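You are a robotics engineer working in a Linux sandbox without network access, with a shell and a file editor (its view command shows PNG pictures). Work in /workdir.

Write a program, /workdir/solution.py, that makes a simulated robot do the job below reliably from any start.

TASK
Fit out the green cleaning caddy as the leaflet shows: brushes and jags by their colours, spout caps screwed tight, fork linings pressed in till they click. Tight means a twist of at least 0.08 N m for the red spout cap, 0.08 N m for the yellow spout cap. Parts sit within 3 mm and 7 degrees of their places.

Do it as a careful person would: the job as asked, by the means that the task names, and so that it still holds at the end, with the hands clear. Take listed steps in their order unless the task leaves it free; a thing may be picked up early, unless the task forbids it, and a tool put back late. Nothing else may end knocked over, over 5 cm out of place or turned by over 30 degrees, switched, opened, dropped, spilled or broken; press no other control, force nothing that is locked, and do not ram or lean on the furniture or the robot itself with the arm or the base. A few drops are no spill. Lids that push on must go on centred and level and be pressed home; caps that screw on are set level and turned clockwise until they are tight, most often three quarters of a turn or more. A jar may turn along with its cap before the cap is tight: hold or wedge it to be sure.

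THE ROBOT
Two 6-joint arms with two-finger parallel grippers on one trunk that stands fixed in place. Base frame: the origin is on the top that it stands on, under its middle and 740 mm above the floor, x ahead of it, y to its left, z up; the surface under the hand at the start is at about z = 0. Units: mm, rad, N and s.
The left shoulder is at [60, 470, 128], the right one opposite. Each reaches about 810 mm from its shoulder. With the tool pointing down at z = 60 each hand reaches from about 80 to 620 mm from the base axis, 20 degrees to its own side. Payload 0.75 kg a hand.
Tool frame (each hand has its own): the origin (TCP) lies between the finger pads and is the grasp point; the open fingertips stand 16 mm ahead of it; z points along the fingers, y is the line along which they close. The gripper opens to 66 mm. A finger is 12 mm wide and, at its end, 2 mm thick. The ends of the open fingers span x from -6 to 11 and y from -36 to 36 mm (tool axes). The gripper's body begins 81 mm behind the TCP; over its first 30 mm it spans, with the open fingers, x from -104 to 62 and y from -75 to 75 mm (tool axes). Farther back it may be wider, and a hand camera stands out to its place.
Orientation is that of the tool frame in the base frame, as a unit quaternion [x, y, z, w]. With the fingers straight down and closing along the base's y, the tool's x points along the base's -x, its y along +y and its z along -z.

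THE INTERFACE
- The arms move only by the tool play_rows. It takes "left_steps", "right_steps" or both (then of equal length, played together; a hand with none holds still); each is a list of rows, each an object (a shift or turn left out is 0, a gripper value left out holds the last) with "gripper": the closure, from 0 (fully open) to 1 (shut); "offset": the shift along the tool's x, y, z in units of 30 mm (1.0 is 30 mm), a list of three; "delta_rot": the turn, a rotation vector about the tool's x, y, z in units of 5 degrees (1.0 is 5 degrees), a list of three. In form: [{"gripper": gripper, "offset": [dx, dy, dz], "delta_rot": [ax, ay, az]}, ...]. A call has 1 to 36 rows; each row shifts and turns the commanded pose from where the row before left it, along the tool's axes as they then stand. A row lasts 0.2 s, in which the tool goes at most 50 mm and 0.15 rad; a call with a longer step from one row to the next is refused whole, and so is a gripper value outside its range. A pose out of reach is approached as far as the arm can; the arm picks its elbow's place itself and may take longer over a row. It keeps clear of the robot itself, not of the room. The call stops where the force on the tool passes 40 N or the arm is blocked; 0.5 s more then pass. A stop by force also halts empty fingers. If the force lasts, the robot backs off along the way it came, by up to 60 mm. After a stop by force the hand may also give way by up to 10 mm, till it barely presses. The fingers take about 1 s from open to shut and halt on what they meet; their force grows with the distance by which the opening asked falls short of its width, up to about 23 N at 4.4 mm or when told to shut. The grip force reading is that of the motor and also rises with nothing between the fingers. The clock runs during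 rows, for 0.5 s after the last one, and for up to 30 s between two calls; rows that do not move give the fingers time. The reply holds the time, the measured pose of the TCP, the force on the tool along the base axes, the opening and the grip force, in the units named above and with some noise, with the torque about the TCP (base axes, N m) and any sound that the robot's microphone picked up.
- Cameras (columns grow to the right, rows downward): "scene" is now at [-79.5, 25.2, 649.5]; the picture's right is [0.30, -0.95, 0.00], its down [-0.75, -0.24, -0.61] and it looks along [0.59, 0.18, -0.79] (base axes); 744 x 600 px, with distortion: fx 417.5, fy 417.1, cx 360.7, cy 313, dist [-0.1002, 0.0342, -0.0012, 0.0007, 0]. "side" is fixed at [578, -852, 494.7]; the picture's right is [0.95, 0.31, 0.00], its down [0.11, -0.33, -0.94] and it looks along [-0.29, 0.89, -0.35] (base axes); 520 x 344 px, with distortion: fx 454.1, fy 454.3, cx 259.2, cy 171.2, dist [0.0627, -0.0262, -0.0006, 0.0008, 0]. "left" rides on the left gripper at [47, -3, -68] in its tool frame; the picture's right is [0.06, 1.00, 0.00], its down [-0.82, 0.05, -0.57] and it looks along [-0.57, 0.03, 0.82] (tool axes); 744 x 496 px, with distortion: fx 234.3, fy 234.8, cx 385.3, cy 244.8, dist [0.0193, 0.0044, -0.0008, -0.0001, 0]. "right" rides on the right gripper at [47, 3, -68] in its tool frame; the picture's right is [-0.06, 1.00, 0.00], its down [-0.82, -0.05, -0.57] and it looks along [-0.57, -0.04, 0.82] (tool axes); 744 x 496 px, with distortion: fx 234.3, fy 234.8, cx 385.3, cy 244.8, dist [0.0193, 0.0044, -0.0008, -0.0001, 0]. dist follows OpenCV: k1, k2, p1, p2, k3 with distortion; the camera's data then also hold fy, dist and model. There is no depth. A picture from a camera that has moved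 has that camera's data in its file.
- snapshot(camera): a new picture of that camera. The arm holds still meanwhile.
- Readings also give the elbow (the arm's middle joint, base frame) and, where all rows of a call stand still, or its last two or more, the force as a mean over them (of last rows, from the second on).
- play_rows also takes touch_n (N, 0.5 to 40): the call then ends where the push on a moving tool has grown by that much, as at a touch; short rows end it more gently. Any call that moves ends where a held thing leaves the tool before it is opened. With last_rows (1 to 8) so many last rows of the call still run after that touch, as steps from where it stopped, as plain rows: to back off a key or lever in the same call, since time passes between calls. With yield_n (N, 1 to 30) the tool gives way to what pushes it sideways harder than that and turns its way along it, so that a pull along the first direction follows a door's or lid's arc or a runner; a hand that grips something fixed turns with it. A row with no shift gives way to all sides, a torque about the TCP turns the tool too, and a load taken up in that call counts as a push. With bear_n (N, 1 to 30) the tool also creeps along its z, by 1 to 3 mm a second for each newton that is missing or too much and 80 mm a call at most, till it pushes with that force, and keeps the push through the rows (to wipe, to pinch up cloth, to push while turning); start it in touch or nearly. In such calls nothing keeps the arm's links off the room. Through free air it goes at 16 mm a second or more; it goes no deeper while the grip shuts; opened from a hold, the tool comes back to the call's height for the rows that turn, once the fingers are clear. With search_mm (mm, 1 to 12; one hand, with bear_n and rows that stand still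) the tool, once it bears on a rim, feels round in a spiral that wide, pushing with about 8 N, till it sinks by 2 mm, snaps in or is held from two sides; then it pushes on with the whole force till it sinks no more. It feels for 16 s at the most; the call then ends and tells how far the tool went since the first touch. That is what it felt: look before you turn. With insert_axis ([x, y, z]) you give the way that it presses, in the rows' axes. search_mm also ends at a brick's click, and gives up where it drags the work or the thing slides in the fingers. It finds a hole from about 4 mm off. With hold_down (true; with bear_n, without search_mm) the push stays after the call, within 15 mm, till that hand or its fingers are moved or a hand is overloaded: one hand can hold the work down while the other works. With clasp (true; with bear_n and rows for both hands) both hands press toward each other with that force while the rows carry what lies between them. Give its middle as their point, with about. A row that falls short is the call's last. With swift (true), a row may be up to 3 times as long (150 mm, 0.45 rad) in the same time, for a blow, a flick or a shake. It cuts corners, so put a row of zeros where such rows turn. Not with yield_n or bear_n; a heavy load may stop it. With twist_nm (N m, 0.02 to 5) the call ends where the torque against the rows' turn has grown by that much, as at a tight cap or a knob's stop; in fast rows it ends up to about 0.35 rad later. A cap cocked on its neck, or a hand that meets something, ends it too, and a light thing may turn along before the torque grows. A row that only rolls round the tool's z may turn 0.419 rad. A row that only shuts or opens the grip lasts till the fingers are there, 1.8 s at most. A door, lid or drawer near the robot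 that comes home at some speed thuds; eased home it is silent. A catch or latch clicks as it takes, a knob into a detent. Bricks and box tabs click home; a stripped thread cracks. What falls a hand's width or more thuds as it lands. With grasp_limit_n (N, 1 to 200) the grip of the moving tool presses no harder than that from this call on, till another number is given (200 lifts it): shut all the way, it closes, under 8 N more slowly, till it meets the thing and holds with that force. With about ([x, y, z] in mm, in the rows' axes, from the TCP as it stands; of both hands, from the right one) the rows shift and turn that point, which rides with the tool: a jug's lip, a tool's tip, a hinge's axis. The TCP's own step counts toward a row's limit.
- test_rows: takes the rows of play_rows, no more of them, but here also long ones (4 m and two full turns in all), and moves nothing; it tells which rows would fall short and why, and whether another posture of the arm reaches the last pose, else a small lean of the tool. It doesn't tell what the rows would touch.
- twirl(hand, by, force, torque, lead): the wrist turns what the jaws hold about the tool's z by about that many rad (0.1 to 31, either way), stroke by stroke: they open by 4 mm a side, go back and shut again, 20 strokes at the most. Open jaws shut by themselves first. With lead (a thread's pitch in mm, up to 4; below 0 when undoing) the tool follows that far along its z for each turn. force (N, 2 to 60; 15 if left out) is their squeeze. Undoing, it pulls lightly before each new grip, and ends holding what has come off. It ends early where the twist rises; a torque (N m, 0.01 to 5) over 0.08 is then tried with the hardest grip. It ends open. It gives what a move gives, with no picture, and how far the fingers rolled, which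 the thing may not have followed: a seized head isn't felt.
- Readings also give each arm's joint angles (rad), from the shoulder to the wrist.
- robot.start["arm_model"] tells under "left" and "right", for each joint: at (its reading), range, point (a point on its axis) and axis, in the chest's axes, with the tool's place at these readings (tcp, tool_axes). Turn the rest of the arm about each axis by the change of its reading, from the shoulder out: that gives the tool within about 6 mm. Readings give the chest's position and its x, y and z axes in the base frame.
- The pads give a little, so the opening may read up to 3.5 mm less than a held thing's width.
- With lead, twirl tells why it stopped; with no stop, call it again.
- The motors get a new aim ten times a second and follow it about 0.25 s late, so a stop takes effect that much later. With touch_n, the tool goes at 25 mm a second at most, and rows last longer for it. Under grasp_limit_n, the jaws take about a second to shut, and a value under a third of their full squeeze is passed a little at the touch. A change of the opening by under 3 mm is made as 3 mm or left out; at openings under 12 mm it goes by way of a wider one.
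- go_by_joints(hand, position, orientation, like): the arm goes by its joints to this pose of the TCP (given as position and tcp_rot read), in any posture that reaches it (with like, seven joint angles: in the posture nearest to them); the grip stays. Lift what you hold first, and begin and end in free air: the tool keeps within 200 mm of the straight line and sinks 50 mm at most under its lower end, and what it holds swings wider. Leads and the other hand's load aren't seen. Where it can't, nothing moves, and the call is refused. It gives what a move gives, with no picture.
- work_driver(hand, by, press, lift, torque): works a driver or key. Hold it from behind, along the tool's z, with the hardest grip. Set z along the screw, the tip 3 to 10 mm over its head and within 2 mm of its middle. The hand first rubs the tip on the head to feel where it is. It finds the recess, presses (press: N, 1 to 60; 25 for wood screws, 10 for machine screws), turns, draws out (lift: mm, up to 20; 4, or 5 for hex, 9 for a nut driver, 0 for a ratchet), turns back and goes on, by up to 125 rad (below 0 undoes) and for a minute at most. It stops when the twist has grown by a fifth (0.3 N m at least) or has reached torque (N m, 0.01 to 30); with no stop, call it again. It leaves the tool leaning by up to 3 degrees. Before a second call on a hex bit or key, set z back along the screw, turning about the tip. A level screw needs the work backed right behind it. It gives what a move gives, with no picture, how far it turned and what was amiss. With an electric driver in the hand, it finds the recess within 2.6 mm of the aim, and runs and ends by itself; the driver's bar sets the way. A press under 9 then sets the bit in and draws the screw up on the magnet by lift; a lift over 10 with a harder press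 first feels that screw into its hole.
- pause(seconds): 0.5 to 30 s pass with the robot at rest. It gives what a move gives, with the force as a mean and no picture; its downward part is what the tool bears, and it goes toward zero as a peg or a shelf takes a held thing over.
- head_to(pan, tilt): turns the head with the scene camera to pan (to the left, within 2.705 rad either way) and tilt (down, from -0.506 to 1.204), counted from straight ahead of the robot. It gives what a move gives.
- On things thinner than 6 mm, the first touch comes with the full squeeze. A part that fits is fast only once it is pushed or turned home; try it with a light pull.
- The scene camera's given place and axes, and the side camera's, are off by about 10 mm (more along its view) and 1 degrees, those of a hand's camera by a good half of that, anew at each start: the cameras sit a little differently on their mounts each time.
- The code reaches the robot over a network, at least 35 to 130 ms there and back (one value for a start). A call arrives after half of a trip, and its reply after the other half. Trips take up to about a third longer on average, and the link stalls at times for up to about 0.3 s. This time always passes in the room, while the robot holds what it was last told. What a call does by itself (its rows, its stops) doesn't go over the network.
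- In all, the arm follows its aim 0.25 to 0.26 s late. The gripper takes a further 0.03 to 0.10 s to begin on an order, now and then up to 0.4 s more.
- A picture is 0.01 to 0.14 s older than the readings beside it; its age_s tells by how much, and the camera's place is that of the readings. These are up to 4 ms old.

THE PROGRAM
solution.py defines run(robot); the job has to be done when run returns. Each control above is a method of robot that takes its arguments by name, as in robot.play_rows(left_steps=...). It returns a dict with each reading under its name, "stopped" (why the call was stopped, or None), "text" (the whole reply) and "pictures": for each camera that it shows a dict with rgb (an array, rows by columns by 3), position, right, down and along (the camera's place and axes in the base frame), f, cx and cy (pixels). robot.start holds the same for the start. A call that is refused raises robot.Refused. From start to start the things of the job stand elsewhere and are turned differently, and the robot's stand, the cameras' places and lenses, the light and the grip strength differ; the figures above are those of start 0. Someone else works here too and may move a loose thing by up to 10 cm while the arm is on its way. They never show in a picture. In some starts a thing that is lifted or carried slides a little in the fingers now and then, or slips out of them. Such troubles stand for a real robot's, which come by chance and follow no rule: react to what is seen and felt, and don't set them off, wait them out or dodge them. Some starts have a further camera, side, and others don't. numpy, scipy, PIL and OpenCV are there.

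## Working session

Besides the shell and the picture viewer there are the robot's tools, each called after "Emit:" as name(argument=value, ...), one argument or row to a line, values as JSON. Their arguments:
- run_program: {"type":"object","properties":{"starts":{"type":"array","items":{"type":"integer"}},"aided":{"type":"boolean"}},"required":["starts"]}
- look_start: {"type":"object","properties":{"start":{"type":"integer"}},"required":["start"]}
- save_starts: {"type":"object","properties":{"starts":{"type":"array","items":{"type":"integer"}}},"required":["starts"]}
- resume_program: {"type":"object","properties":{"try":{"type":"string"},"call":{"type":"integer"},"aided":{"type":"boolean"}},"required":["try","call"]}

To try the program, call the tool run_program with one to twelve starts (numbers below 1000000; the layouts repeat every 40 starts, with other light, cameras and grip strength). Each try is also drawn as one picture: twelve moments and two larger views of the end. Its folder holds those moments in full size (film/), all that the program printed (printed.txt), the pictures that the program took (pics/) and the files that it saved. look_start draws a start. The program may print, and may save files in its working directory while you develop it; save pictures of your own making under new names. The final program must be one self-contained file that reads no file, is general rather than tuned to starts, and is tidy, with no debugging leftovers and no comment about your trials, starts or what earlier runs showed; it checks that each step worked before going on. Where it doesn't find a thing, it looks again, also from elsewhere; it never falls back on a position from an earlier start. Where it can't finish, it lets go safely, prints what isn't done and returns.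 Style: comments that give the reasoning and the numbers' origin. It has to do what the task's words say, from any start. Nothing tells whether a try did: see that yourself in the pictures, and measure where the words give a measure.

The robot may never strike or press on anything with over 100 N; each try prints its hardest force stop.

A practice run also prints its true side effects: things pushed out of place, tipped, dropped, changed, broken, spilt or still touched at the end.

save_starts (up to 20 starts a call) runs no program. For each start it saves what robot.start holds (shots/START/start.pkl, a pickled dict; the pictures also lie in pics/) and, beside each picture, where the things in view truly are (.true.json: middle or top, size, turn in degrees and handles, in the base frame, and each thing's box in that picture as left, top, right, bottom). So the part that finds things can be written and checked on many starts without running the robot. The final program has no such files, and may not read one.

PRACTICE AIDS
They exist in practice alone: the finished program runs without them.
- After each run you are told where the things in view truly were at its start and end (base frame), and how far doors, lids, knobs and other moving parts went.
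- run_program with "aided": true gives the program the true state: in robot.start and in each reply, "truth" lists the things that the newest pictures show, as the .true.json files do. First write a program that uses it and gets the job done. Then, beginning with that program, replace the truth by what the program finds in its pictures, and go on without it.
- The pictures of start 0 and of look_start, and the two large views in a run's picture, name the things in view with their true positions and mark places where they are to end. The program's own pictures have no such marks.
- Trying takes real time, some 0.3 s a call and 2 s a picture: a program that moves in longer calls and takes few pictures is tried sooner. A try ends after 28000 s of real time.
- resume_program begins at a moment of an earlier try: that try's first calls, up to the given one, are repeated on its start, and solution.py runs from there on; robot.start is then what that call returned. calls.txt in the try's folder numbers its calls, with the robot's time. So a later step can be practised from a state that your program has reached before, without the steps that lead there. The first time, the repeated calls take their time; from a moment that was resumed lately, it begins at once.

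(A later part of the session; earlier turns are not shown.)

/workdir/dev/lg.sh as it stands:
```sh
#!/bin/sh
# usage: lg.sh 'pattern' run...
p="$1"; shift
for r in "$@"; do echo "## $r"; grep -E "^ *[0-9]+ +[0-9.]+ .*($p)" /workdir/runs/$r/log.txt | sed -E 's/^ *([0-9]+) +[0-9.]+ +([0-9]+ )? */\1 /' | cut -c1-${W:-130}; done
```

```bash
cd /workdir; W=175 dev/lg.sh 'TRIAL|SETBACK|STOP|=====|inspect|click|twirl' 016_start40 016_start49 016_start44 016_start53 016_start60 016_start71 016_start72 | sed -E 's/TRIAL //; s/STOP play_rows.*passed its limit/STOP/; s/the commanded.*//; s/ \| [-0-9. ]+\] \[/] [/' | cut -c1-125
```

```text
## 016_start40
74 ===== tip block
108 tip_block OK 20 e -1.9 0.5 0.8 [1.2 -0.2 -0.4] [0.3 -0.4 -0.4 | 0.6 -0.3 -0.1] F [1. 1. 7.]
126 tip_block OK 16 e 2.0 0.4 -0.4 [0.5 0.1 -0.1] [-0.4 0.1 -0.4 | 0.5 -0.2 -0.0] F [-3.  1.  7.]
148 inspect 0.99 [-0.1 -0.4 -0.8 | 0.8 0.1 0.0] (277.9,264.4,41.2 t0.8 a-82 y0.0) FAR
148 ===== red jag
179 red_jag OK 15 e -1.9 0.5 0.8 [0.0 -2.4 1.4] [-0.1 0.9 1.0 | 3.2 0.7 -0.0] F [-4.  2.  4.]
211 red_jag OK 30 e 2.0 0.4 -0.4 [5.0 4.0 -3.1] [-1.1 25.0 2.7 | 25.8 6.8 -0.3] F [-1.  1.  4.]
245 red_jag OK 32 e 1.9 -0.5 0.3 [7.4 1.8 -5.0] [2.0 24.8 3.4 | 33.0 8.9 -0.1] F [ 4. -0.  2.]
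264 red_jag no 17 e 1.4 1.4 -0.3 [5.8 -1.7 8.4] [6.0 -4.9 5.8 | -0.5 1.0 -0.0] F [-3. -3.  4.]
286 red_jag OK 20 e 1.5 -1.4 -0.1 [4.6 -1.4 -6.0] [6.3 -1.4 -4.8 | -0.6 -0.2 -0.0] F [4. 2. 0.]
308 inspect 0.01 [-1.3 3.6 -1.7 | -0.9 2.1 -2.8] (262.0,303.0,75.0 t1.9 a26 y-78.0) FAR
308 SETBACK the red jag does not sit in its place
315 SETBACK the red jag can't be gripped where it lies
315 SETBACK the red jag can't be gripped where it lies
315 ===== blue jag
328 SETBACK there is nowhere to put the blue jag
328 SETBACK there is nowhere to put the blue jag
328 SETBACK there is nowhere to put the blue jag
## 016_start49
74 ===== tip block
108 tip_block OK 16 e 1.8 0.8 -0.2 [1.5 -1.0 -1.2] [0.5 0.1 -1.3 | 0.7 -0.1 -0.1] F [-6.  4.  8.]
125 tip_block OK 15 e 1.5 1.3 0.5 [1.5 -0.6 -1.6] [0.6 0.7 -1.5 | 0.8 -0.1 -0.1] F [-7.  5. 15.]
146 inspect 0.98 [-0.0 0.3 -1.8 | 1.2 0.2 0.0] (278.0,264.9,40.2 t1.2 a-79 y0.0) FAR
146 ===== yellow jag
191 yellow_jag OK 28 e 1.8 0.8 -0.2 [3.6 -9.8 -2.0] [2.2 -11.7 -17.6 | 7.2 3.1 0.0] F [-3.  1.  6.]
216 yellow_jag OK 23 e 1.5 1.3 0.5 [1.6 0.8 -15.3] [3.9 -9.1 -21.5 | -15.4 -4.0 -0.1] F [ 1. -1.  3.]
245 yellow_jag OK 27 e -2.0 -0.1 -0.9 [2.4 -3.7 -27.3] [2.9 -7.7 -30.6 | -8.5 -2.5 -0.1] F [-1.  0.  6.]
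277 yellow_jag OK 30 e 1.9 0.6 0.5 [2.2 -5.4 -31.8] [2.0 -3.0 -31.7 | 2.5 -0.6 -0.0] F [-3.  0.  7.]
307 yellow_jag OK 28 e 1.1 1.6 0.5 [3.3 -3.1 -31.8] [3.0 -1.0 -31.7 | 1.0 -0.5 -0.0] F [-2.  0.  4.]
343 inspect 0.44 [0.1 -3.4 -0.2 | -5.2 -0.6 13.0] (263.5,264.3,74.7 t4.3 a102 y117.6) FAR
343 SETBACK the yellow jag does not sit in its place
379 yellow_jag OK 14 e 1.8 0.8 -0.2 [0.5 0.8 -0.0] [0.9 0.8 0.4 | 0.2 -1.3 0.0] F [ 5. -0.  4.]
398 yellow_jag no 17 e 1.5 1.3 0.5 [1.0 -1.6 12.0] [0.2 0.8 12.2 | 0.9 -0.5 -0.0] F [-6. -1.  7.]
417 yellow_jag OK 18 e -2.0 -0.1 -0.9 [-0.7 -0.5 -1.0] [-1.8 -3.3 -0.6 | -2.2 0.4 0.0] F [3. 1. 5.]
445 yellow_jag OK 26 e 1.9 0.6 0.5 [5.8 -7.9 1.4] [1.8 -13.9 0.4 | -3.7 2.5 0.0] F [-4.  0.  5.]
472 yellow_jag no 25 e 1.1 1.6 0.5 [-0.1 -0.9 15.2] [-1.1 -1.2 16.6 | 1.3 3.7 -0.0] F [-16.   1.  18.]
535 SETBACK the yellow jag does not go in
563 SETBACK there is nowhere to put the yellow jag
## 016_start44
74 ===== brass guide
108 brass_guide OK 17 e -1.7 1.1 0.1 [-0.6 -0.5 0.1] [0.0 -0.5 0.2 | -0.1 -0.0 0.0] F [-6.  5.  8.]
131 brass_guide OK 21 e 1.3 -1.5 -0.6 [-0.0 -0.5 -0.8] [0.8 -0.4 -0.1 | -0.0 -0.4 0.0] F [-9.  5. 12.]
149 brass_guide OK 16 e 0.3 2.0 -0.9 [0.1 0.1 0.0] [1.1 0.0 0.2 | -0.1 -2.2 -0.0] F [ 2. -0.  4.]
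173 brass_guide OK 22 e 1.5 1.3 -1.0 [-0.7 0.5 -0.2] [-1.7 0.2 -0.5 | -1.2 4.9 -0.0] F [ 3. -1. -0.]
193 brass_guide OK 18 e 1.1 1.7 0.0 [0.2 -0.1 0.3] [-0.7 -0.1 -0.2 | 0.2 1.7 -0.0] F [-9.  5. 12.]
214 brass_guide OK 19 e 2.0 -0.1 0.4 [-0.5 0.2 1.3] [-0.8 -0.1 1.4 | -0.1 2.0 0.0] F [ 1. -0. -1.]
232 brass_guide OK 16 e -1.4 1.4 -0.2 [0.4 -0.2 0.2] [0.1 -0.2 0.4 | -0.3 -0.5 -0.0] F [-9.  6. 13.]
250 brass_guide OK 16 e -0.7 -1.9 -0.3 [0.3 -0.6 0.3] [0.0 -0.4 0.5 | -0.3 -0.3 0.0] F [-5.  3.  7.]
272 brass_guide OK 20 e 1.8 0.9 0.7 [0.4 -0.3 0.3] [-0.0 -0.1 0.5 | -0.4 -0.6 0.0] F [ 2. -0.  0.]
291 brass_guide OK 17 e -1.5 -1.3 -0.8 [0.3 -0.4 0.4] [0.1 -0.3 0.4 | -0.3 -0.1 0.0] F [-4.  3.  8.]
318 inspect 0.66 [-0.5 -0.1 -0.6 | -0.2 2.9 -10.4] (352.2,234.9,56.3 t2.9 a0 y-10.4) FAR
318 ===== patch tin
338 STOP play_rows stopped in row 5 (left hand): the force on the tool changed by as much as was asked; 
375 patch_tin OK 15 e -1.7 1.1 0.1 [1.5 0.8 -0.6] [0.7 0.8 0.0 | -0.2 0.4 0.0] F [ 1. -0.  2.]
392 patch_tin OK 15 e 1.3 -1.5 -0.6 [-0.1 -0.2 -0.6] [-1.2 0.0 0.3 | 0.0 0.4 0.0] F [ 1. -1.  1.]
409 patch_tin OK 15 e 0.3 2.0 -0.9 [1.1 -0.3 -0.6] [0.1 -0.2 0.3 | -0.3 0.2 -0.0] F [0. 1. 1.]
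424 patch_tin OK 13 e 1.5 1.3 -1.0 [0.1 0.5 -0.5] [-1.0 0.6 0.1 | 0.2 1.0 0.0] F [0. 1. 0.]
439 patch_tin OK 13 e 1.1 1.7 0.0 [0.2 -1.0 -0.9] [-0.8 -1.0 -0.1 | 0.2 0.8 -0.0] F [-3.  2.  9.]
461 inspect 0.90 [0.3 -0.9 -1.4 | 0.1 0.7 -3.7] (274.5,161.1,41.6 t0.7 a-10 y-4.0) FAR
## 016_start53
74 ===== brass guide
98 STOP play_rows stopped in row 5 (right hand): the force on the tool changed by as much as was asked; 
136 brass_guide OK 15 e -1.5 -1.3 0.8 [-1.2 -0.4 1.2] [-1.3 -0.6 1.1 | -0.1 0.5 0.0] F [-6.  4.  8.]
154 brass_guide OK 16 e -1.9 0.5 0.4 [-1.3 0.2 0.8] [-1.0 -0.1 1.2 | -0.2 -0.5 -0.0] F [ 2. -2.  3.]
177 brass_guide OK 21 e 1.8 -0.8 0.0 [-1.0 -0.7 0.9] [-1.3 -0.5 1.2 | 0.1 0.4 0.0] F [-4.  3.  5.]
198 brass_guide OK 19 e -0.2 -2.0 0.5 [-1.2 -0.7 1.1] [-0.7 -0.6 1.1 | 0.0 -1.0 0.0] F [-7.  6.  7.]
223 brass_guide OK 23 e 1.3 -1.6 -0.9 [-1.6 -0.6 1.4] [-1.4 -0.6 1.3 | -0.4 -0.7 -0.0] F [ 0.  2. -1.]
251 brass_guide OK 26 e 1.0 1.7 1.0 [-0.8 -0.1 0.9] [-1.3 -0.7 1.2 | -0.4 0.4 0.0] F [-1.  1. -1.]
273 brass_guide OK 20 e -0.0 -2.0 -0.5 [-1.4 -0.8 1.1] [-0.5 -0.6 1.1 | 0.0 -1.1 0.0] F [-1.  2. -2.]
293 brass_guide OK 18 e -0.1 -2.0 -0.7 [-1.7 -0.8 1.4] [-0.6 -0.6 1.2 | 0.1 -2.1 0.0] F [-5.  4.  9.]
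315 brass_guide OK 20 e -1.3 1.5 -0.1 [-1.4 -0.9 1.1] [-0.5 -0.6 1.1 | -0.1 -1.2 -0.0] F [-7.  5. 12.]
333 brass_guide no 16 e 0.3 2.0 -0.7 [3.2 -0.3 23.1] [3.2 -0.4 23.1 | -0.3 -0.3 -0.0] F [ 1. -4.  2.]
359 inspect 0.73 [0.1 -0.1 -0.4 | 0.3 1.4 5.6] (352.4,184.8,56.6 t1.5 a-7 y5.7) FAR
359 ===== patch tin
388 patch_tin OK 14 e -1.5 -1.3 0.8 [0.0 0.6 -0.6] [-0.9 0.4 -0.6 | -0.4 1.2 -0.0] F [ 0.  1. -0.]
406 patch_tin OK 16 e -1.9 0.5 0.4 [-0.3 0.3 -1.4] [-0.8 0.2 -0.6 | -0.5 0.9 -0.0] F [0. 2. 2.]
424 patch_tin OK 16 e 1.8 -0.8 0.0 [1.7 -0.9 -1.7] [0.8 -1.1 -1.2 | 0.1 2.0 -0.0] F [-1.  3.  9.]
444 patch_tin OK 18 e -0.2 -2.0 0.5 [0.4 -1.0 -1.8] [-0.5 -1.1 -1.1 | 0.2 1.7 0.0] F [-0.  2.  5.]
461 patch_tin OK 15 e 1.3 -1.6 -0.9 [1.8 -0.9 -1.6] [0.8 -1.0 -0.9 | -0.2 1.5 -0.0] F [ 0. -1.  3.]
482 inspect 0.89 [1.0 -0.6 -2.2 | 0.2 0.4 1.5] (275.1,111.3,40.8 t0.5 a-24 y1.2) FAR
## 016_start60
74 ===== solvent bottle
109 solvent_bottle OK 19 e -0.7 1.9 0.2 [2.6 -1.2 -2.2] [1.1 -0.7 -1.7 | -0.1 1.6 0.2] F [-4.  2.  8.]
133 solvent_bottle OK 22 e -0.2 2.0 0.6 [1.9 -1.1 -1.7] [1.2 -0.4 -1.1 | 0.2 0.0 0.3] F [ 0. -1.  5.]
160 inspect 0.82 [0.0 -0.0 -0.6 | 0.5 0.9 0.3] (348.7,249.7,60.4 t1.0 a-26 y0.3) FAR
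160 ===== oil bottle
198 oil_bottle OK 22 e -0.7 1.9 0.2 [0.6 -0.7 -0.8] [-0.3 0.2 -0.2 | -0.4 0.1 0.1] F [ 2. -5.  4.]
221 oil_bottle OK 21 e -0.2 2.0 0.6 [1.2 -0.7 -0.6] [0.4 -0.0 -0.2 | -0.5 0.0 -0.1] F [ 0. -2.  0.]
247 inspect 0.92 [-0.4 1.2 -1.1 | -1.8 -0.1 0.4] (279.5,190.4,56.9 t1.8 a94 y90.4) FAR
247 ===== red cap
395 red_cap OK 18 e -0.7 1.9 0.2 [-2.7 3.2 -0.1] [-2.3 1.9 -0.1 | -1.1 -1.5 0.0] F [ 1. -0.  3.]
417 red_cap OK 20 e -0.2 2.0 0.6 [0.6 0.3 -1.2] [-0.4 0.1 -1.0 | 0.2 -0.2 -0.0] F [ 1. -3.  8.]
438 red_cap OK 19 e -2.0 0.4 -0.3 [-3.1 2.4 -0.2] [-2.2 1.7 -0.3 | -1.5 -1.3 0.0] F [1. 1. 4.]
452 red_cap OK 12 e 1.6 -1.2 0.6 [1.7 -1.3 -1.2] [-0.3 -0.2 -1.0 | 0.1 -0.3 -0.0] F [-4.  2.  4.]
474 red_cap OK 20 e 1.3 -1.5 0.3 [3.9 -2.9 -0.7] [1.0 -1.6 0.3 | 2.0 2.2 -0.0] F [-3.  1.  9.]
495 twirl [1.3 0.9 -5.9] ['t: 592.6', 'fingers rolled: 12.008', 'strokes: 5'] [0.04, 0.09, 0.04] 65.5
496 STOP twirl the twist at the wrist rose to the torque asked for
496 twirl [-4.6 1.1 -9.1] ['t: 617.2', 'fingers rolled: 0.908', 'strokes: 2', 'stopped: the twist at the wrist rose to the to
501 inspect 0.87 [-2.8 0.6 -2.6 | -1.1 -1.9 16.4] (346.6,249.8,113.6 t1.0 a151 y14.3)
501 ===== yellow cap
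550 STOP play_rows stopped in row 5 (left hand): the force on the tool changed by as much as was asked; 
577 STOP play_rows stopped in row 5 (left hand): the force on the tool changed by as much as was asked; 
612 STOP play_rows stopped in row 6 (left hand): the force on the tool changed by as much as was asked; 
682 STOP play_rows stopped in row 5 (left hand): the force on the tool changed by as much as was asked; 
710 STOP play_rows stopped in row 6 (left hand): the force on the tool changed by as much as was asked; 
735 STOP play_rows stopped in row 5 (left hand): the force on the tool changed by as much as was asked; 
852 STOP play_rows stopped in row 5 (left hand): the force on the tool changed by as much as was asked; 
## 016_start71
74 ===== left fork
115 left_fork OK 24 e -0.9 1.8 0.2 [-0.0 0.3 -0.3] [0.4 0.6 -0.9 | 0.3 -0.2 -0.1] F [-2.  0.  2.]
143 left_fork OK 26 e 2.0 0.1 1.0 [1.5 -0.7 -0.9] [2.2 -0.1 -1.0 | 0.6 -0.5 -0.1] F [-10.   3.  11.]
169 left_fork OK 24 e 0.9 -1.8 1.0 [1.6 -1.2 -0.5] [1.9 -0.5 -0.8 | 0.2 -0.1 -0.0] F [-11.   4.   8.]
198 left_fork OK 27 e -0.2 2.0 -0.6 [1.5 -0.7 -0.4] [2.0 -0.2 -1.0 | 0.3 -0.2 0.2] F [-10.   2.  11.]
230 inspect 0.83 [-0.7 0.0 -0.8 | -0.2 0.5 0.3] (309.9,352.3,89.3 t0.6 a20 y0.3) FAR
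230 ===== right fork
268 right_fork OK 23 e -0.9 1.8 0.2 [0.5 -0.9 -0.1] [0.7 -0.7 -0.9 | -0.2 0.1 0.1] F [ 1. -3.  5.]
298 right_fork OK 28 e 2.0 0.1 1.0 [-1.5 0.2 0.1] [-0.5 0.1 -0.2 | -0.4 -0.4 0.2] F [ 1.  0. -1.]
326 right_fork OK 26 e 0.9 -1.8 1.0 [0.0 -1.0 -0.4] [0.7 -0.5 -0.5 | -0.3 -0.4 -0.0] F [0. 2. 2.]
351 right_fork OK 23 e -0.2 2.0 -0.6 [0.5 0.6 -0.2] [1.1 -0.0 -0.7 | -0.6 -0.3 -0.0] F [-1.  2.  2.]
382 inspect 0.92 [-1.5 0.3 -0.6 | -0.0 0.5 -0.0] (309.2,28.3,89.5 t0.5 a1 y-0.0) FAR
382 ===== left lining
386 SETBACK the fork lining is no longer where it was
471 left_lining no 34 e -0.9 1.8 0.2 [4.3 0.5 8.1] [3.7 0.4 8.0 | -0.4 0.8 0.0] F [-5.  1.  7.]
493 left_lining OK 20 e 2.0 0.1 1.0 [-0.3 1.1 1.7] [-0.4 0.4 0.9 | 0.4 0.1 -0.0] F [ 3. -2.  2.]
517 left_lining OK 22 e 0.9 -1.8 1.0 [2.2 -2.9 1.1] [2.5 -2.5 1.1 | 0.1 -0.4 0.1] F [-8.  3.  7.]
542 click 18 [3.1 -3.2 0.3] [-11.5   3.3  18. ] snap
547 inspect 0.97 [0.6 -0.5 -1.0 | -0.4 -0.8 -0.1] (310.8,352.0,139.9 t0.6 a146 y-0.4) FAR
547 ===== right lining
568 STOP play_rows stopped in row 5 (left hand): the force on the tool changed by as much as was asked; 
606 right_lining no 17 e -0.9 1.8 0.2 [-1.5 -0.0 31.5] [-3.4 0.0 31.7 | -0.3 1.0 -0.5] F [ 3. -5.  5.]
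631 right_lining OK 24 e 2.0 0.1 1.0 [1.0 -1.9 1.6] [1.0 -0.5 1.1 | -1.0 -0.4 0.5] F [ 0. -4.  4.]
655 right_lining OK 22 e 0.9 -1.8 1.0 [0.9 -1.3 1.5] [1.0 -0.4 1.0 | -0.5 -0.2 0.2] F [ 2. -5.  4.]
677 click 18 [0.5 -3.0 0.5] [-2.8  1.5 17.8] snap
682 inspect 0.96 [1.5 -0.3 -0.9 | 0.2 -1.4 -0.3] (311.8,27.8,140.2 t0.9 a-155 y-0.6) FAR
## 016_start72
74 ===== left fork
117 left_fork OK 26 e 1.8 0.9 0.2 [1.5 -1.1 1.4] [-0.0 -0.2 0.6 | 0.6 0.3 -0.0] F [-8.  3.  6.]
145 left_fork OK 26 e 2.0 -0.1 -0.3 [0.8 0.1 0.6] [0.5 -0.4 1.0 | -0.6 -0.6 0.2] F [ 4. -1.  3.]
171 left_fork OK 24 e -1.9 -0.5 -0.3 [0.5 -1.0 0.6] [4.0 -0.9 0.7 | -0.0 -1.8 -0.1] F [-9.  4. 11.]
199 left_fork OK 26 e -0.1 -2.0 0.4 [-0.7 -0.8 1.2] [3.4 -0.5 0.9 | 0.3 -1.6 -0.3] F [-11.   3.  10.]
228 inspect 0.79 [-1.9 0.5 0.2 | 0.2 1.1 -0.0] (309.5,352.3,90.3 t1.1 a-7 y-0.0) FAR
228 ===== right fork
270 right_fork OK 25 e 1.8 0.9 0.2 [-1.7 -0.6 1.8] [-1.4 0.1 1.3 | -0.1 -0.2 -0.2] F [-1.  2. -1.]
289 right_fork no 17 e 2.0 -0.1 -0.3 [1.9 -2.4 40.3] [1.5 -1.1 41.7 | 0.4 -0.1 -1.3] F [ 2. -6.  5.]
312 right_fork OK 22 e -1.9 -0.5 -0.3 [-2.3 -0.8 1.8] [-1.1 -1.0 1.5 | -0.7 -0.7 -0.2] F [ 3. -6.  6.]
340 right_fork OK 26 e -0.1 -2.0 0.4 [-1.0 -0.5 0.4] [-1.6 -0.2 0.7 | -0.3 0.5 -0.2] F [ 2. -5.  1.]
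369 inspect 0.84 [0.2 0.5 -0.2 | 0.1 -0.1 0.5] (310.1,28.4,89.9 t0.1 a-119 y0.5) FAR
369 ===== left lining
437 left_lining OK 23 e 1.8 0.9 0.2 [3.3 -4.0 1.0] [4.1 -2.5 0.3 | -0.1 -1.2 0.2] F [-11.   3.   9.]
462 left_lining OK 23 e 2.0 -0.1 -0.3 [3.6 -4.6 0.5] [3.8 -3.4 0.8 | -0.1 -0.1 0.0] F [-9.  4.  7.]
486 left_lining OK 22 e -1.9 -0.5 -0.3 [0.9 -2.2 -0.5] [0.5 -0.3 0.9 | -0.6 -0.8 -0.6] F [-3. -0.  4.]
509 click 18 [2.6 -2.7 0.1] [-8.   2.5 14.2] snap
514 inspect 0.97 [-0.3 0.0 0.4 | -0.2 -1.0 -0.6] (309.6,351.3,141.5 t0.3 a-83 y179.8) FAR
514 ===== right lining
575 right_lining OK 18 e 1.8 0.9 0.2 [2.5 -1.7 -1.0] [2.1 -1.9 1.0 | -0.5 -1.7 -0.3] F [ 0. -3.  2.]
597 right_lining OK 20 e 2.0 -0.1 -0.3 [1.4 -1.0 0.7] [-0.1 -0.6 -0.9 | -0.9 2.1 -0.1] F [ 1. -5.  4.]
619 right_lining OK 20 e -1.9 -0.5 -0.3 [-2.3 -0.1 1.6] [-1.8 -0.3 -0.3 | -0.5 3.2 -0.3] F [ 1. -0. -0.]
642 click 18 [0.7 -2.2 -1.1] [-0.6  1.8 18. ] snap
647 inspect 0.92 [2.1 -0.3 -1.5 | -0.1 -1.3 -0.1] (311.3,27.7,140.3 t1.5 a-179 y-0.2) FAR
```

```bash
cd /workdir; wc -l src/*.py; cat solution.py; ls dev; cat dev/only.json; ls runs | tail -20
```

```text
   305 src/10_geometry.py
    83 src/20_kinematics.py
   284 src/30_pictures.py
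    42 src/40_hand.py
   107 src/45_models.py
   133 src/47_kinds.py
   216 src/50_arms.py
   105 src/55_survey.py
   279 src/60_world.py
   274 src/70_planning.py
   143 src/80_bench.py
   235 src/90_job.py
  2206 total
import sys
sys.path.insert(0,'/workdir/dev')
def run(robot):
    import live,x3
    live.live(robot)
__pycache__
bundle.py
cache
cache.py
cad2.py
caddy.pkl
caddy.py
cal5.py
cal6.pkl
cal6.py
cal7.py
cols.pkl
cols.py
cols2.py
core.py
d1.py
d1s.sh
d2.py
d3.py
d4.py
dump.py
dump2.py
ed.py
ex.py
f0.txt
fing.pkl
fing2.py
fing3.py
fingers.py
fr.pkl
fr.py
fr2.py
fr3.py
fr4.py
fr5.py
fx.py
g1.py
g2.py
g3.py
g4.py
g5.py
g6.py
g7.py
hooks.py
k1.py
k2.py
kin0.py
kin1.pkl
kin1.py
lg.sh
live.py
mont.py
only.json
plot.py
probe.py
r3.py
rec.py
shapes.py
shapes2.py
shapes3.py
solution_live.py
src_014
src_016
t1.py
t2.py
tab.py
tr.py
tr2.py
tr3.py
v26.pkl
v8.py
viz.py
vw.py
x1.py
x1a.py
x2.py
x3.py
xl.py
{"40":["tip block","red jag","yellow brush","blue jag"],"49":["tip block","yellow jag","blue brush","red brush"],"44":["guide","tin"],"53":["guide","tin"],
"60":["bottle","cap"],"71":["fork","lining"],"72":["fork","lining"]}
014_start49
014_start55
014_start60
014_start71
014_start72
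014_start77
015_start40
015_start44
015_start45
015_start49
015_start53
015_start71
015_start72
016_start40
016_start44
016_start49
016_start53
016_start60
016_start71
016_start72
```

```bash
cd /workdir; cat src/90_job.py
```

```text
# ======================================================================================
# The job
# ======================================================================================

class Job(Bench):
    HOVER = 9.0  # how far over its place's rim a part waits while the camera checks it
    PUSH = 4.0  # N; the force reading is good to about 1.5 N

    def __init__(self, robot):
        super().__init__(robot)
        self.fitted = {}  # the part in each finished place, by the place's name

    def goal(self, place):
        return (self.fitted[place.host].pose if place.host else self.world.caddy) @ place.pose

    # ---- taking a part and putting it down

    def take(self, part, plan):
        """Stands off the part until a picture from there leaves the plan as it is, then grips and lifts it."""
        pick, seen = None, False
        for _ in range(6):
            pick = plan.pick(pick)
            if pick is None:
                return None
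            arm = pick.arm
            note("pick", arm.hand, "%.1f" % pick.cost, pose_text(pick.tool), pick.grasp.pinch.point, pick.opening, pick.twisted)  # DEV
            off, turned = apart(arm.tool, backed_off(pick.tool))
            if seen and off < 10 and turned < 12 * DEG and abs(arm.width - pick.opening) < 4:
                break
            if arm.width > pick.opening + 2:
                arm.open_to(pick.opening)
            self.go(arm, backed_off(pick.tool))
            if arm.width < pick.opening - 2:
                arm.open_to(pick.opening)
            seen = self.world.confirm(part, self.look(arm, [part]))
            if not seen:
                raise Setback(f"the {part.kind.name} is no longer where it was")
        plan.shunned.append(pick.tool)
        on_part = inv(part.pose) @ pick.tool
        arm.line(backed_off(pick.tool))
        reply = arm.approach(pick.tool, touch_n=10)
        note("  at part", vtext(unstep(inv(pick.tool) @ arm.tool)))  # DEV
        expected = part.pose
        if apart(arm.tool, pick.tool)[0] > 4 or not self.world.confirm(part, self.look(arm, [part])):
            raise Setback(f"the fingers did not get round the {part.kind.name}")
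        target = part.kind.spun_like(part.pose, expected) @ on_part
        note("  shifted", vtext(unstep(inv(pick.tool) @ target)))  # DEV
        if apart(target, pick.tool)[0] > 6:
            raise Setback(f"the {part.kind.name} has moved")
        arm.settle(nudged(pick.tool, np.r_[target[:3, 3] - pick.tool[:3, 3], 0, 0, 0]), 0.9, tries=2)
        self.grip(arm, part, pick)
        return arm

    def grip(self, arm, part, pick):
        pinch, pose = pick.grasp.pinch, part.kind.spun_like(part.pose, pick.tool @ inv(pick.grasp.tool))
        lift = self.world.sunk(part) + 18
        arm.open_to(0)
        part.views = []
        note("  shut %.1f of %.1f" % (arm.width, pinch.width), vtext(unstep(inv(pose) @ arm.tool @ inv(pick.grasp.tool))))  # DEV
        if not -3.5 < arm.width - pinch.width < 2.5:
            arm.open_to(pick.opening)
            raise Setback(f"the fingers did not close on the {part.kind.name} as they should")
        # The pads draw the part to the middle between them and square it with their faces.
        grip = inv(arm.tool) @ pose
        point, line = apply(grip, pinch.point), grip[:3, :3] @ pinch.axis
        square = swing(line, EY * np.sign(line[1]))
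        arm.held, arm.pinch, part.pose = part, pinch, None
        arm.grip = arm.taken = shift(*point * (1, 0, 1)) @ turn(square) @ shift(*-point) @ grip
        arm.line(raised(arm.tool, lift), 8, learn=0)
        self.check_hold(arm)

    def let_go(self, arm):
        """Opens the fingers with the arm relaxed, so that it doesn't spring, and backs off."""
        part, here = arm.held, arm.tool
        arm.anchor()
        arm.open_to(arm.pinch.width + Plan.RELEASE)
        part.pose, part.lean, part.views, arm.held = here @ arm.grip, LOOSE, [], None
        note("  released", vtext(unstep(inv(here) @ arm.tool)))  # DEV
        arm.line(backed_off(here), 10)

    def put_down(self, arm, pose):
        part = arm.held
        self.go(arm, raised(pose, 20) @ inv(arm.grip))
        self.look(arm)
        hanging = arm.tool @ arm.grip
        arm.approach(raised(part.kind.spun_like(pose, hanging), -1) @ inv(arm.grip), touch_n=6)
        self.check_hold(arm)
        self.let_go(arm)
        self.world.confirm(part, self.look(arm, [part]))

    # ---- fitting a part

    def shortfall(self, arm, place):
        """The held part's shift and turn away from its place."""
        held = arm.tool @ arm.grip
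        return difference(held, place.kind.spun_like(self.goal(place), held))

    def sight_place(self, arm, place):
        """The tool's pose with the held part in its place, from a fresh picture of both."""
        view = self.look(arm)
        if place.host:
            self.world.refit_seated(self.fitted[place.host], view)
        return place.kind.spun_like(self.goal(place), arm.tool @ arm.grip) @ inv(arm.grip)

    def feel_in(self, arm, place, target):
        """Lowers the held part with a light push. Wherever it is held up, it wipes round in a growing spiral.

        The holes have no chamfer and 0.4 to 0.6 mm of play, while pictures and joints err by a
        millimetre or two. A harder push would swing the part in the fingers. Tells if it got down.
        """
        foot = arm.grip[:3, 3]

        def offset():
            return apply(arm.tool, foot) - apply(target, foot)

        centre, level, radius, angle, rim = np.zeros(3), offset()[2], 0.0, 0.0, None
        while radius < (1.6 if offset()[2] < min(4, place.depth - 9) else 5.6):
            before, bearing = offset()[2], arm.force[2] > self.PUSH / 2
            level = max(level - np.clip(0.8 * (self.PUSH - arm.force[2]), -2, 3.5), before - 8)
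            middle = centre + level * EZ + bearing * (level - before) * (arm.yielding(foot) - EZ)
            turns = angle + np.arange(1, 5) * np.pi / 4 if radius else [angle] * 2
            arm.wipe([shift(*middle + radius * rot_z(each)[:3, 0]) @ target for each in turns])
            self.check_hold(arm)
            note("    feel r%.1f level %.1f" % (radius, level), offset(), arm.force)  # DEV
            angle = turns[-1]
            if before - offset()[2] > 1.3 and arm.force[2] < self.PUSH:
                centre, radius = offset() * (1, 1, 0) if radius else centre, 0.0
            else:
                rim, radius = offset()[2] if rim is None else rim, max(radius + 0.5, 1.0)
        return offset()[2] < min(4, place.depth - 3.5) or rim - offset()[2] > place.depth - 3

    def insert(self, arm, place, pose):
        self.go(arm, raised(pose, place.depth + self.HOVER) @ inv(arm.grip))
        arm.sounds = ""
        for _ in range(4):
            target = self.sight_place(arm, place)
            arm.line(raised(target, place.depth + 4), 4)
            arm.settle(raised(target, place.depth + 4), 0.8, arm.grip[:3, 3], 2)
            if self.feel_in(arm, place, target):
                return
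            arm.line(raised(target, place.depth + self.HOVER), 5, learn=0)
            self.check_hold(arm)
        raise Setback(f"the {place.name} does not go in")

    def screw_on(self, arm, place):
        for _ in range(3):
            reply = arm.call("twirl", hand=arm.hand, by=12.0, force=15, torque=0.18, lead=3.0)
            arm.adrift = True
            note("  twirl", vtext(self.shortfall(arm, place)), [l for l in reply["text"].split("\n") if not l.startswith(("left_", "right_", "chest", "head"))], reply["left_ft_torque"], arm.width)  # DEV
            if reply["stopped"]:
                break

    def click_home(self, arm, place):
        for force in (18, 25, 30):
            if "snap" not in arm.sounds:
                arm.press(force)
                note("  click", force, vtext(self.shortfall(arm, place)), arm.force, arm.sounds)  # DEV

    def inspect(self, part, place, view):
        """Whether the picture has the part in its place."""
        goal = place.kind.spun_like(self.goal(place), part.pose)
        match = self.world.rate(part, [view], goal, LOOSE, (8, 6, 4, 3), 250)
        off = difference(match.pose, goal)
        note("  inspect %.2f" % match.score, vtext(off), show(part, match))  # DEV
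        part.pose = match.pose
        return match.score > FOUND - 0.08 and np.linalg.norm(off[:3]) < (9 if place.fix == "screw" else 5) and np.linalg.norm(off[3:5]) < 5 * DEG

    def advance(self, part, place):
        """Moves the part one step on: to a free spot or into its place. Tells if it is there now."""
        if part.pose is None:
            self.find(part)
        plan = Plan(self.world, self.arms, part, place, self.goal(place))
        plan.shunned = part.shunned
        arm = self.take(part, plan)
        if arm is None:
            raise Setback(f"the {part.kind.name} can't be gripped where it lies")
        part.shunned = []
        pose, there = plan.destination(arm, Grasp(inv(arm.grip), arm.pinch))
        note("carry", there, pose_text(pose), pose_text(pose @ inv(arm.grip)))  # DEV
        if not there:
            self.put_down(arm, pose)
            return False
        self.insert(arm, place, pose)
        if place.fix == "screw":
            self.screw_on(arm, place)
        if place.fix == "click":
            self.click_home(arm, place)
        self.let_go(arm)
        if self.inspect(part, place, self.look(arm, [part])):
            return True
        raise Setback(f"the {place.name} does not sit in its place")

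    def recover(self):
        """After a setback: the hands back off, and put down what they hold."""
        for arm in self.arms.values():
            if arm.held:
                arm.held.pose = arm.tool @ arm.grip
                plan = Plan(self.world, self.arms, arm.held)
                arm.held.pose = None
                self.put_down(arm, plan.destination(arm, Grasp(inv(arm.grip), arm.pinch))[0])
            elif gripper(round(arm.width)).gaps(arm.tool[None], self.world.obstacles(), 15)[0] < 12:
                arm.anchor()
                arm.line(backed_off(arm.tool), 10)

    def fill(self, place):
        spare = [part for part in self.world.parts if part.kind is place.kind and not part.place]
        part = min(spare, key=lambda part: np.inf if part.pose is None else np.linalg.norm(part.middle - self.goal(place)[:3, 3]))
        setbacks = 0
        for _ in range(12):
            try:
                if setbacks:
                    self.recover()
                if self.advance(part, place):
                    part.place, self.fitted[place.name] = place, part
                    return
            except Setback as setback:
                note("SETBACK", setback)  # DEV
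                setbacks += 1
                if setbacks == 3:
                    break
        self.recover()

    def run(self):
        self.survey()
        for place in chosen_places(self.world.places):
            note("=====", place.name)  # DEV
            if place.host is None or place.host in self.fitted:
                self.fill(place)
        for arm in self.arms.values():
            self.rest(arm)
        print("Not done:", [place.name for place in chosen_places(self.world.places) if place.name not in self.fitted])


def run(robot):
    Job(robot).run()
```

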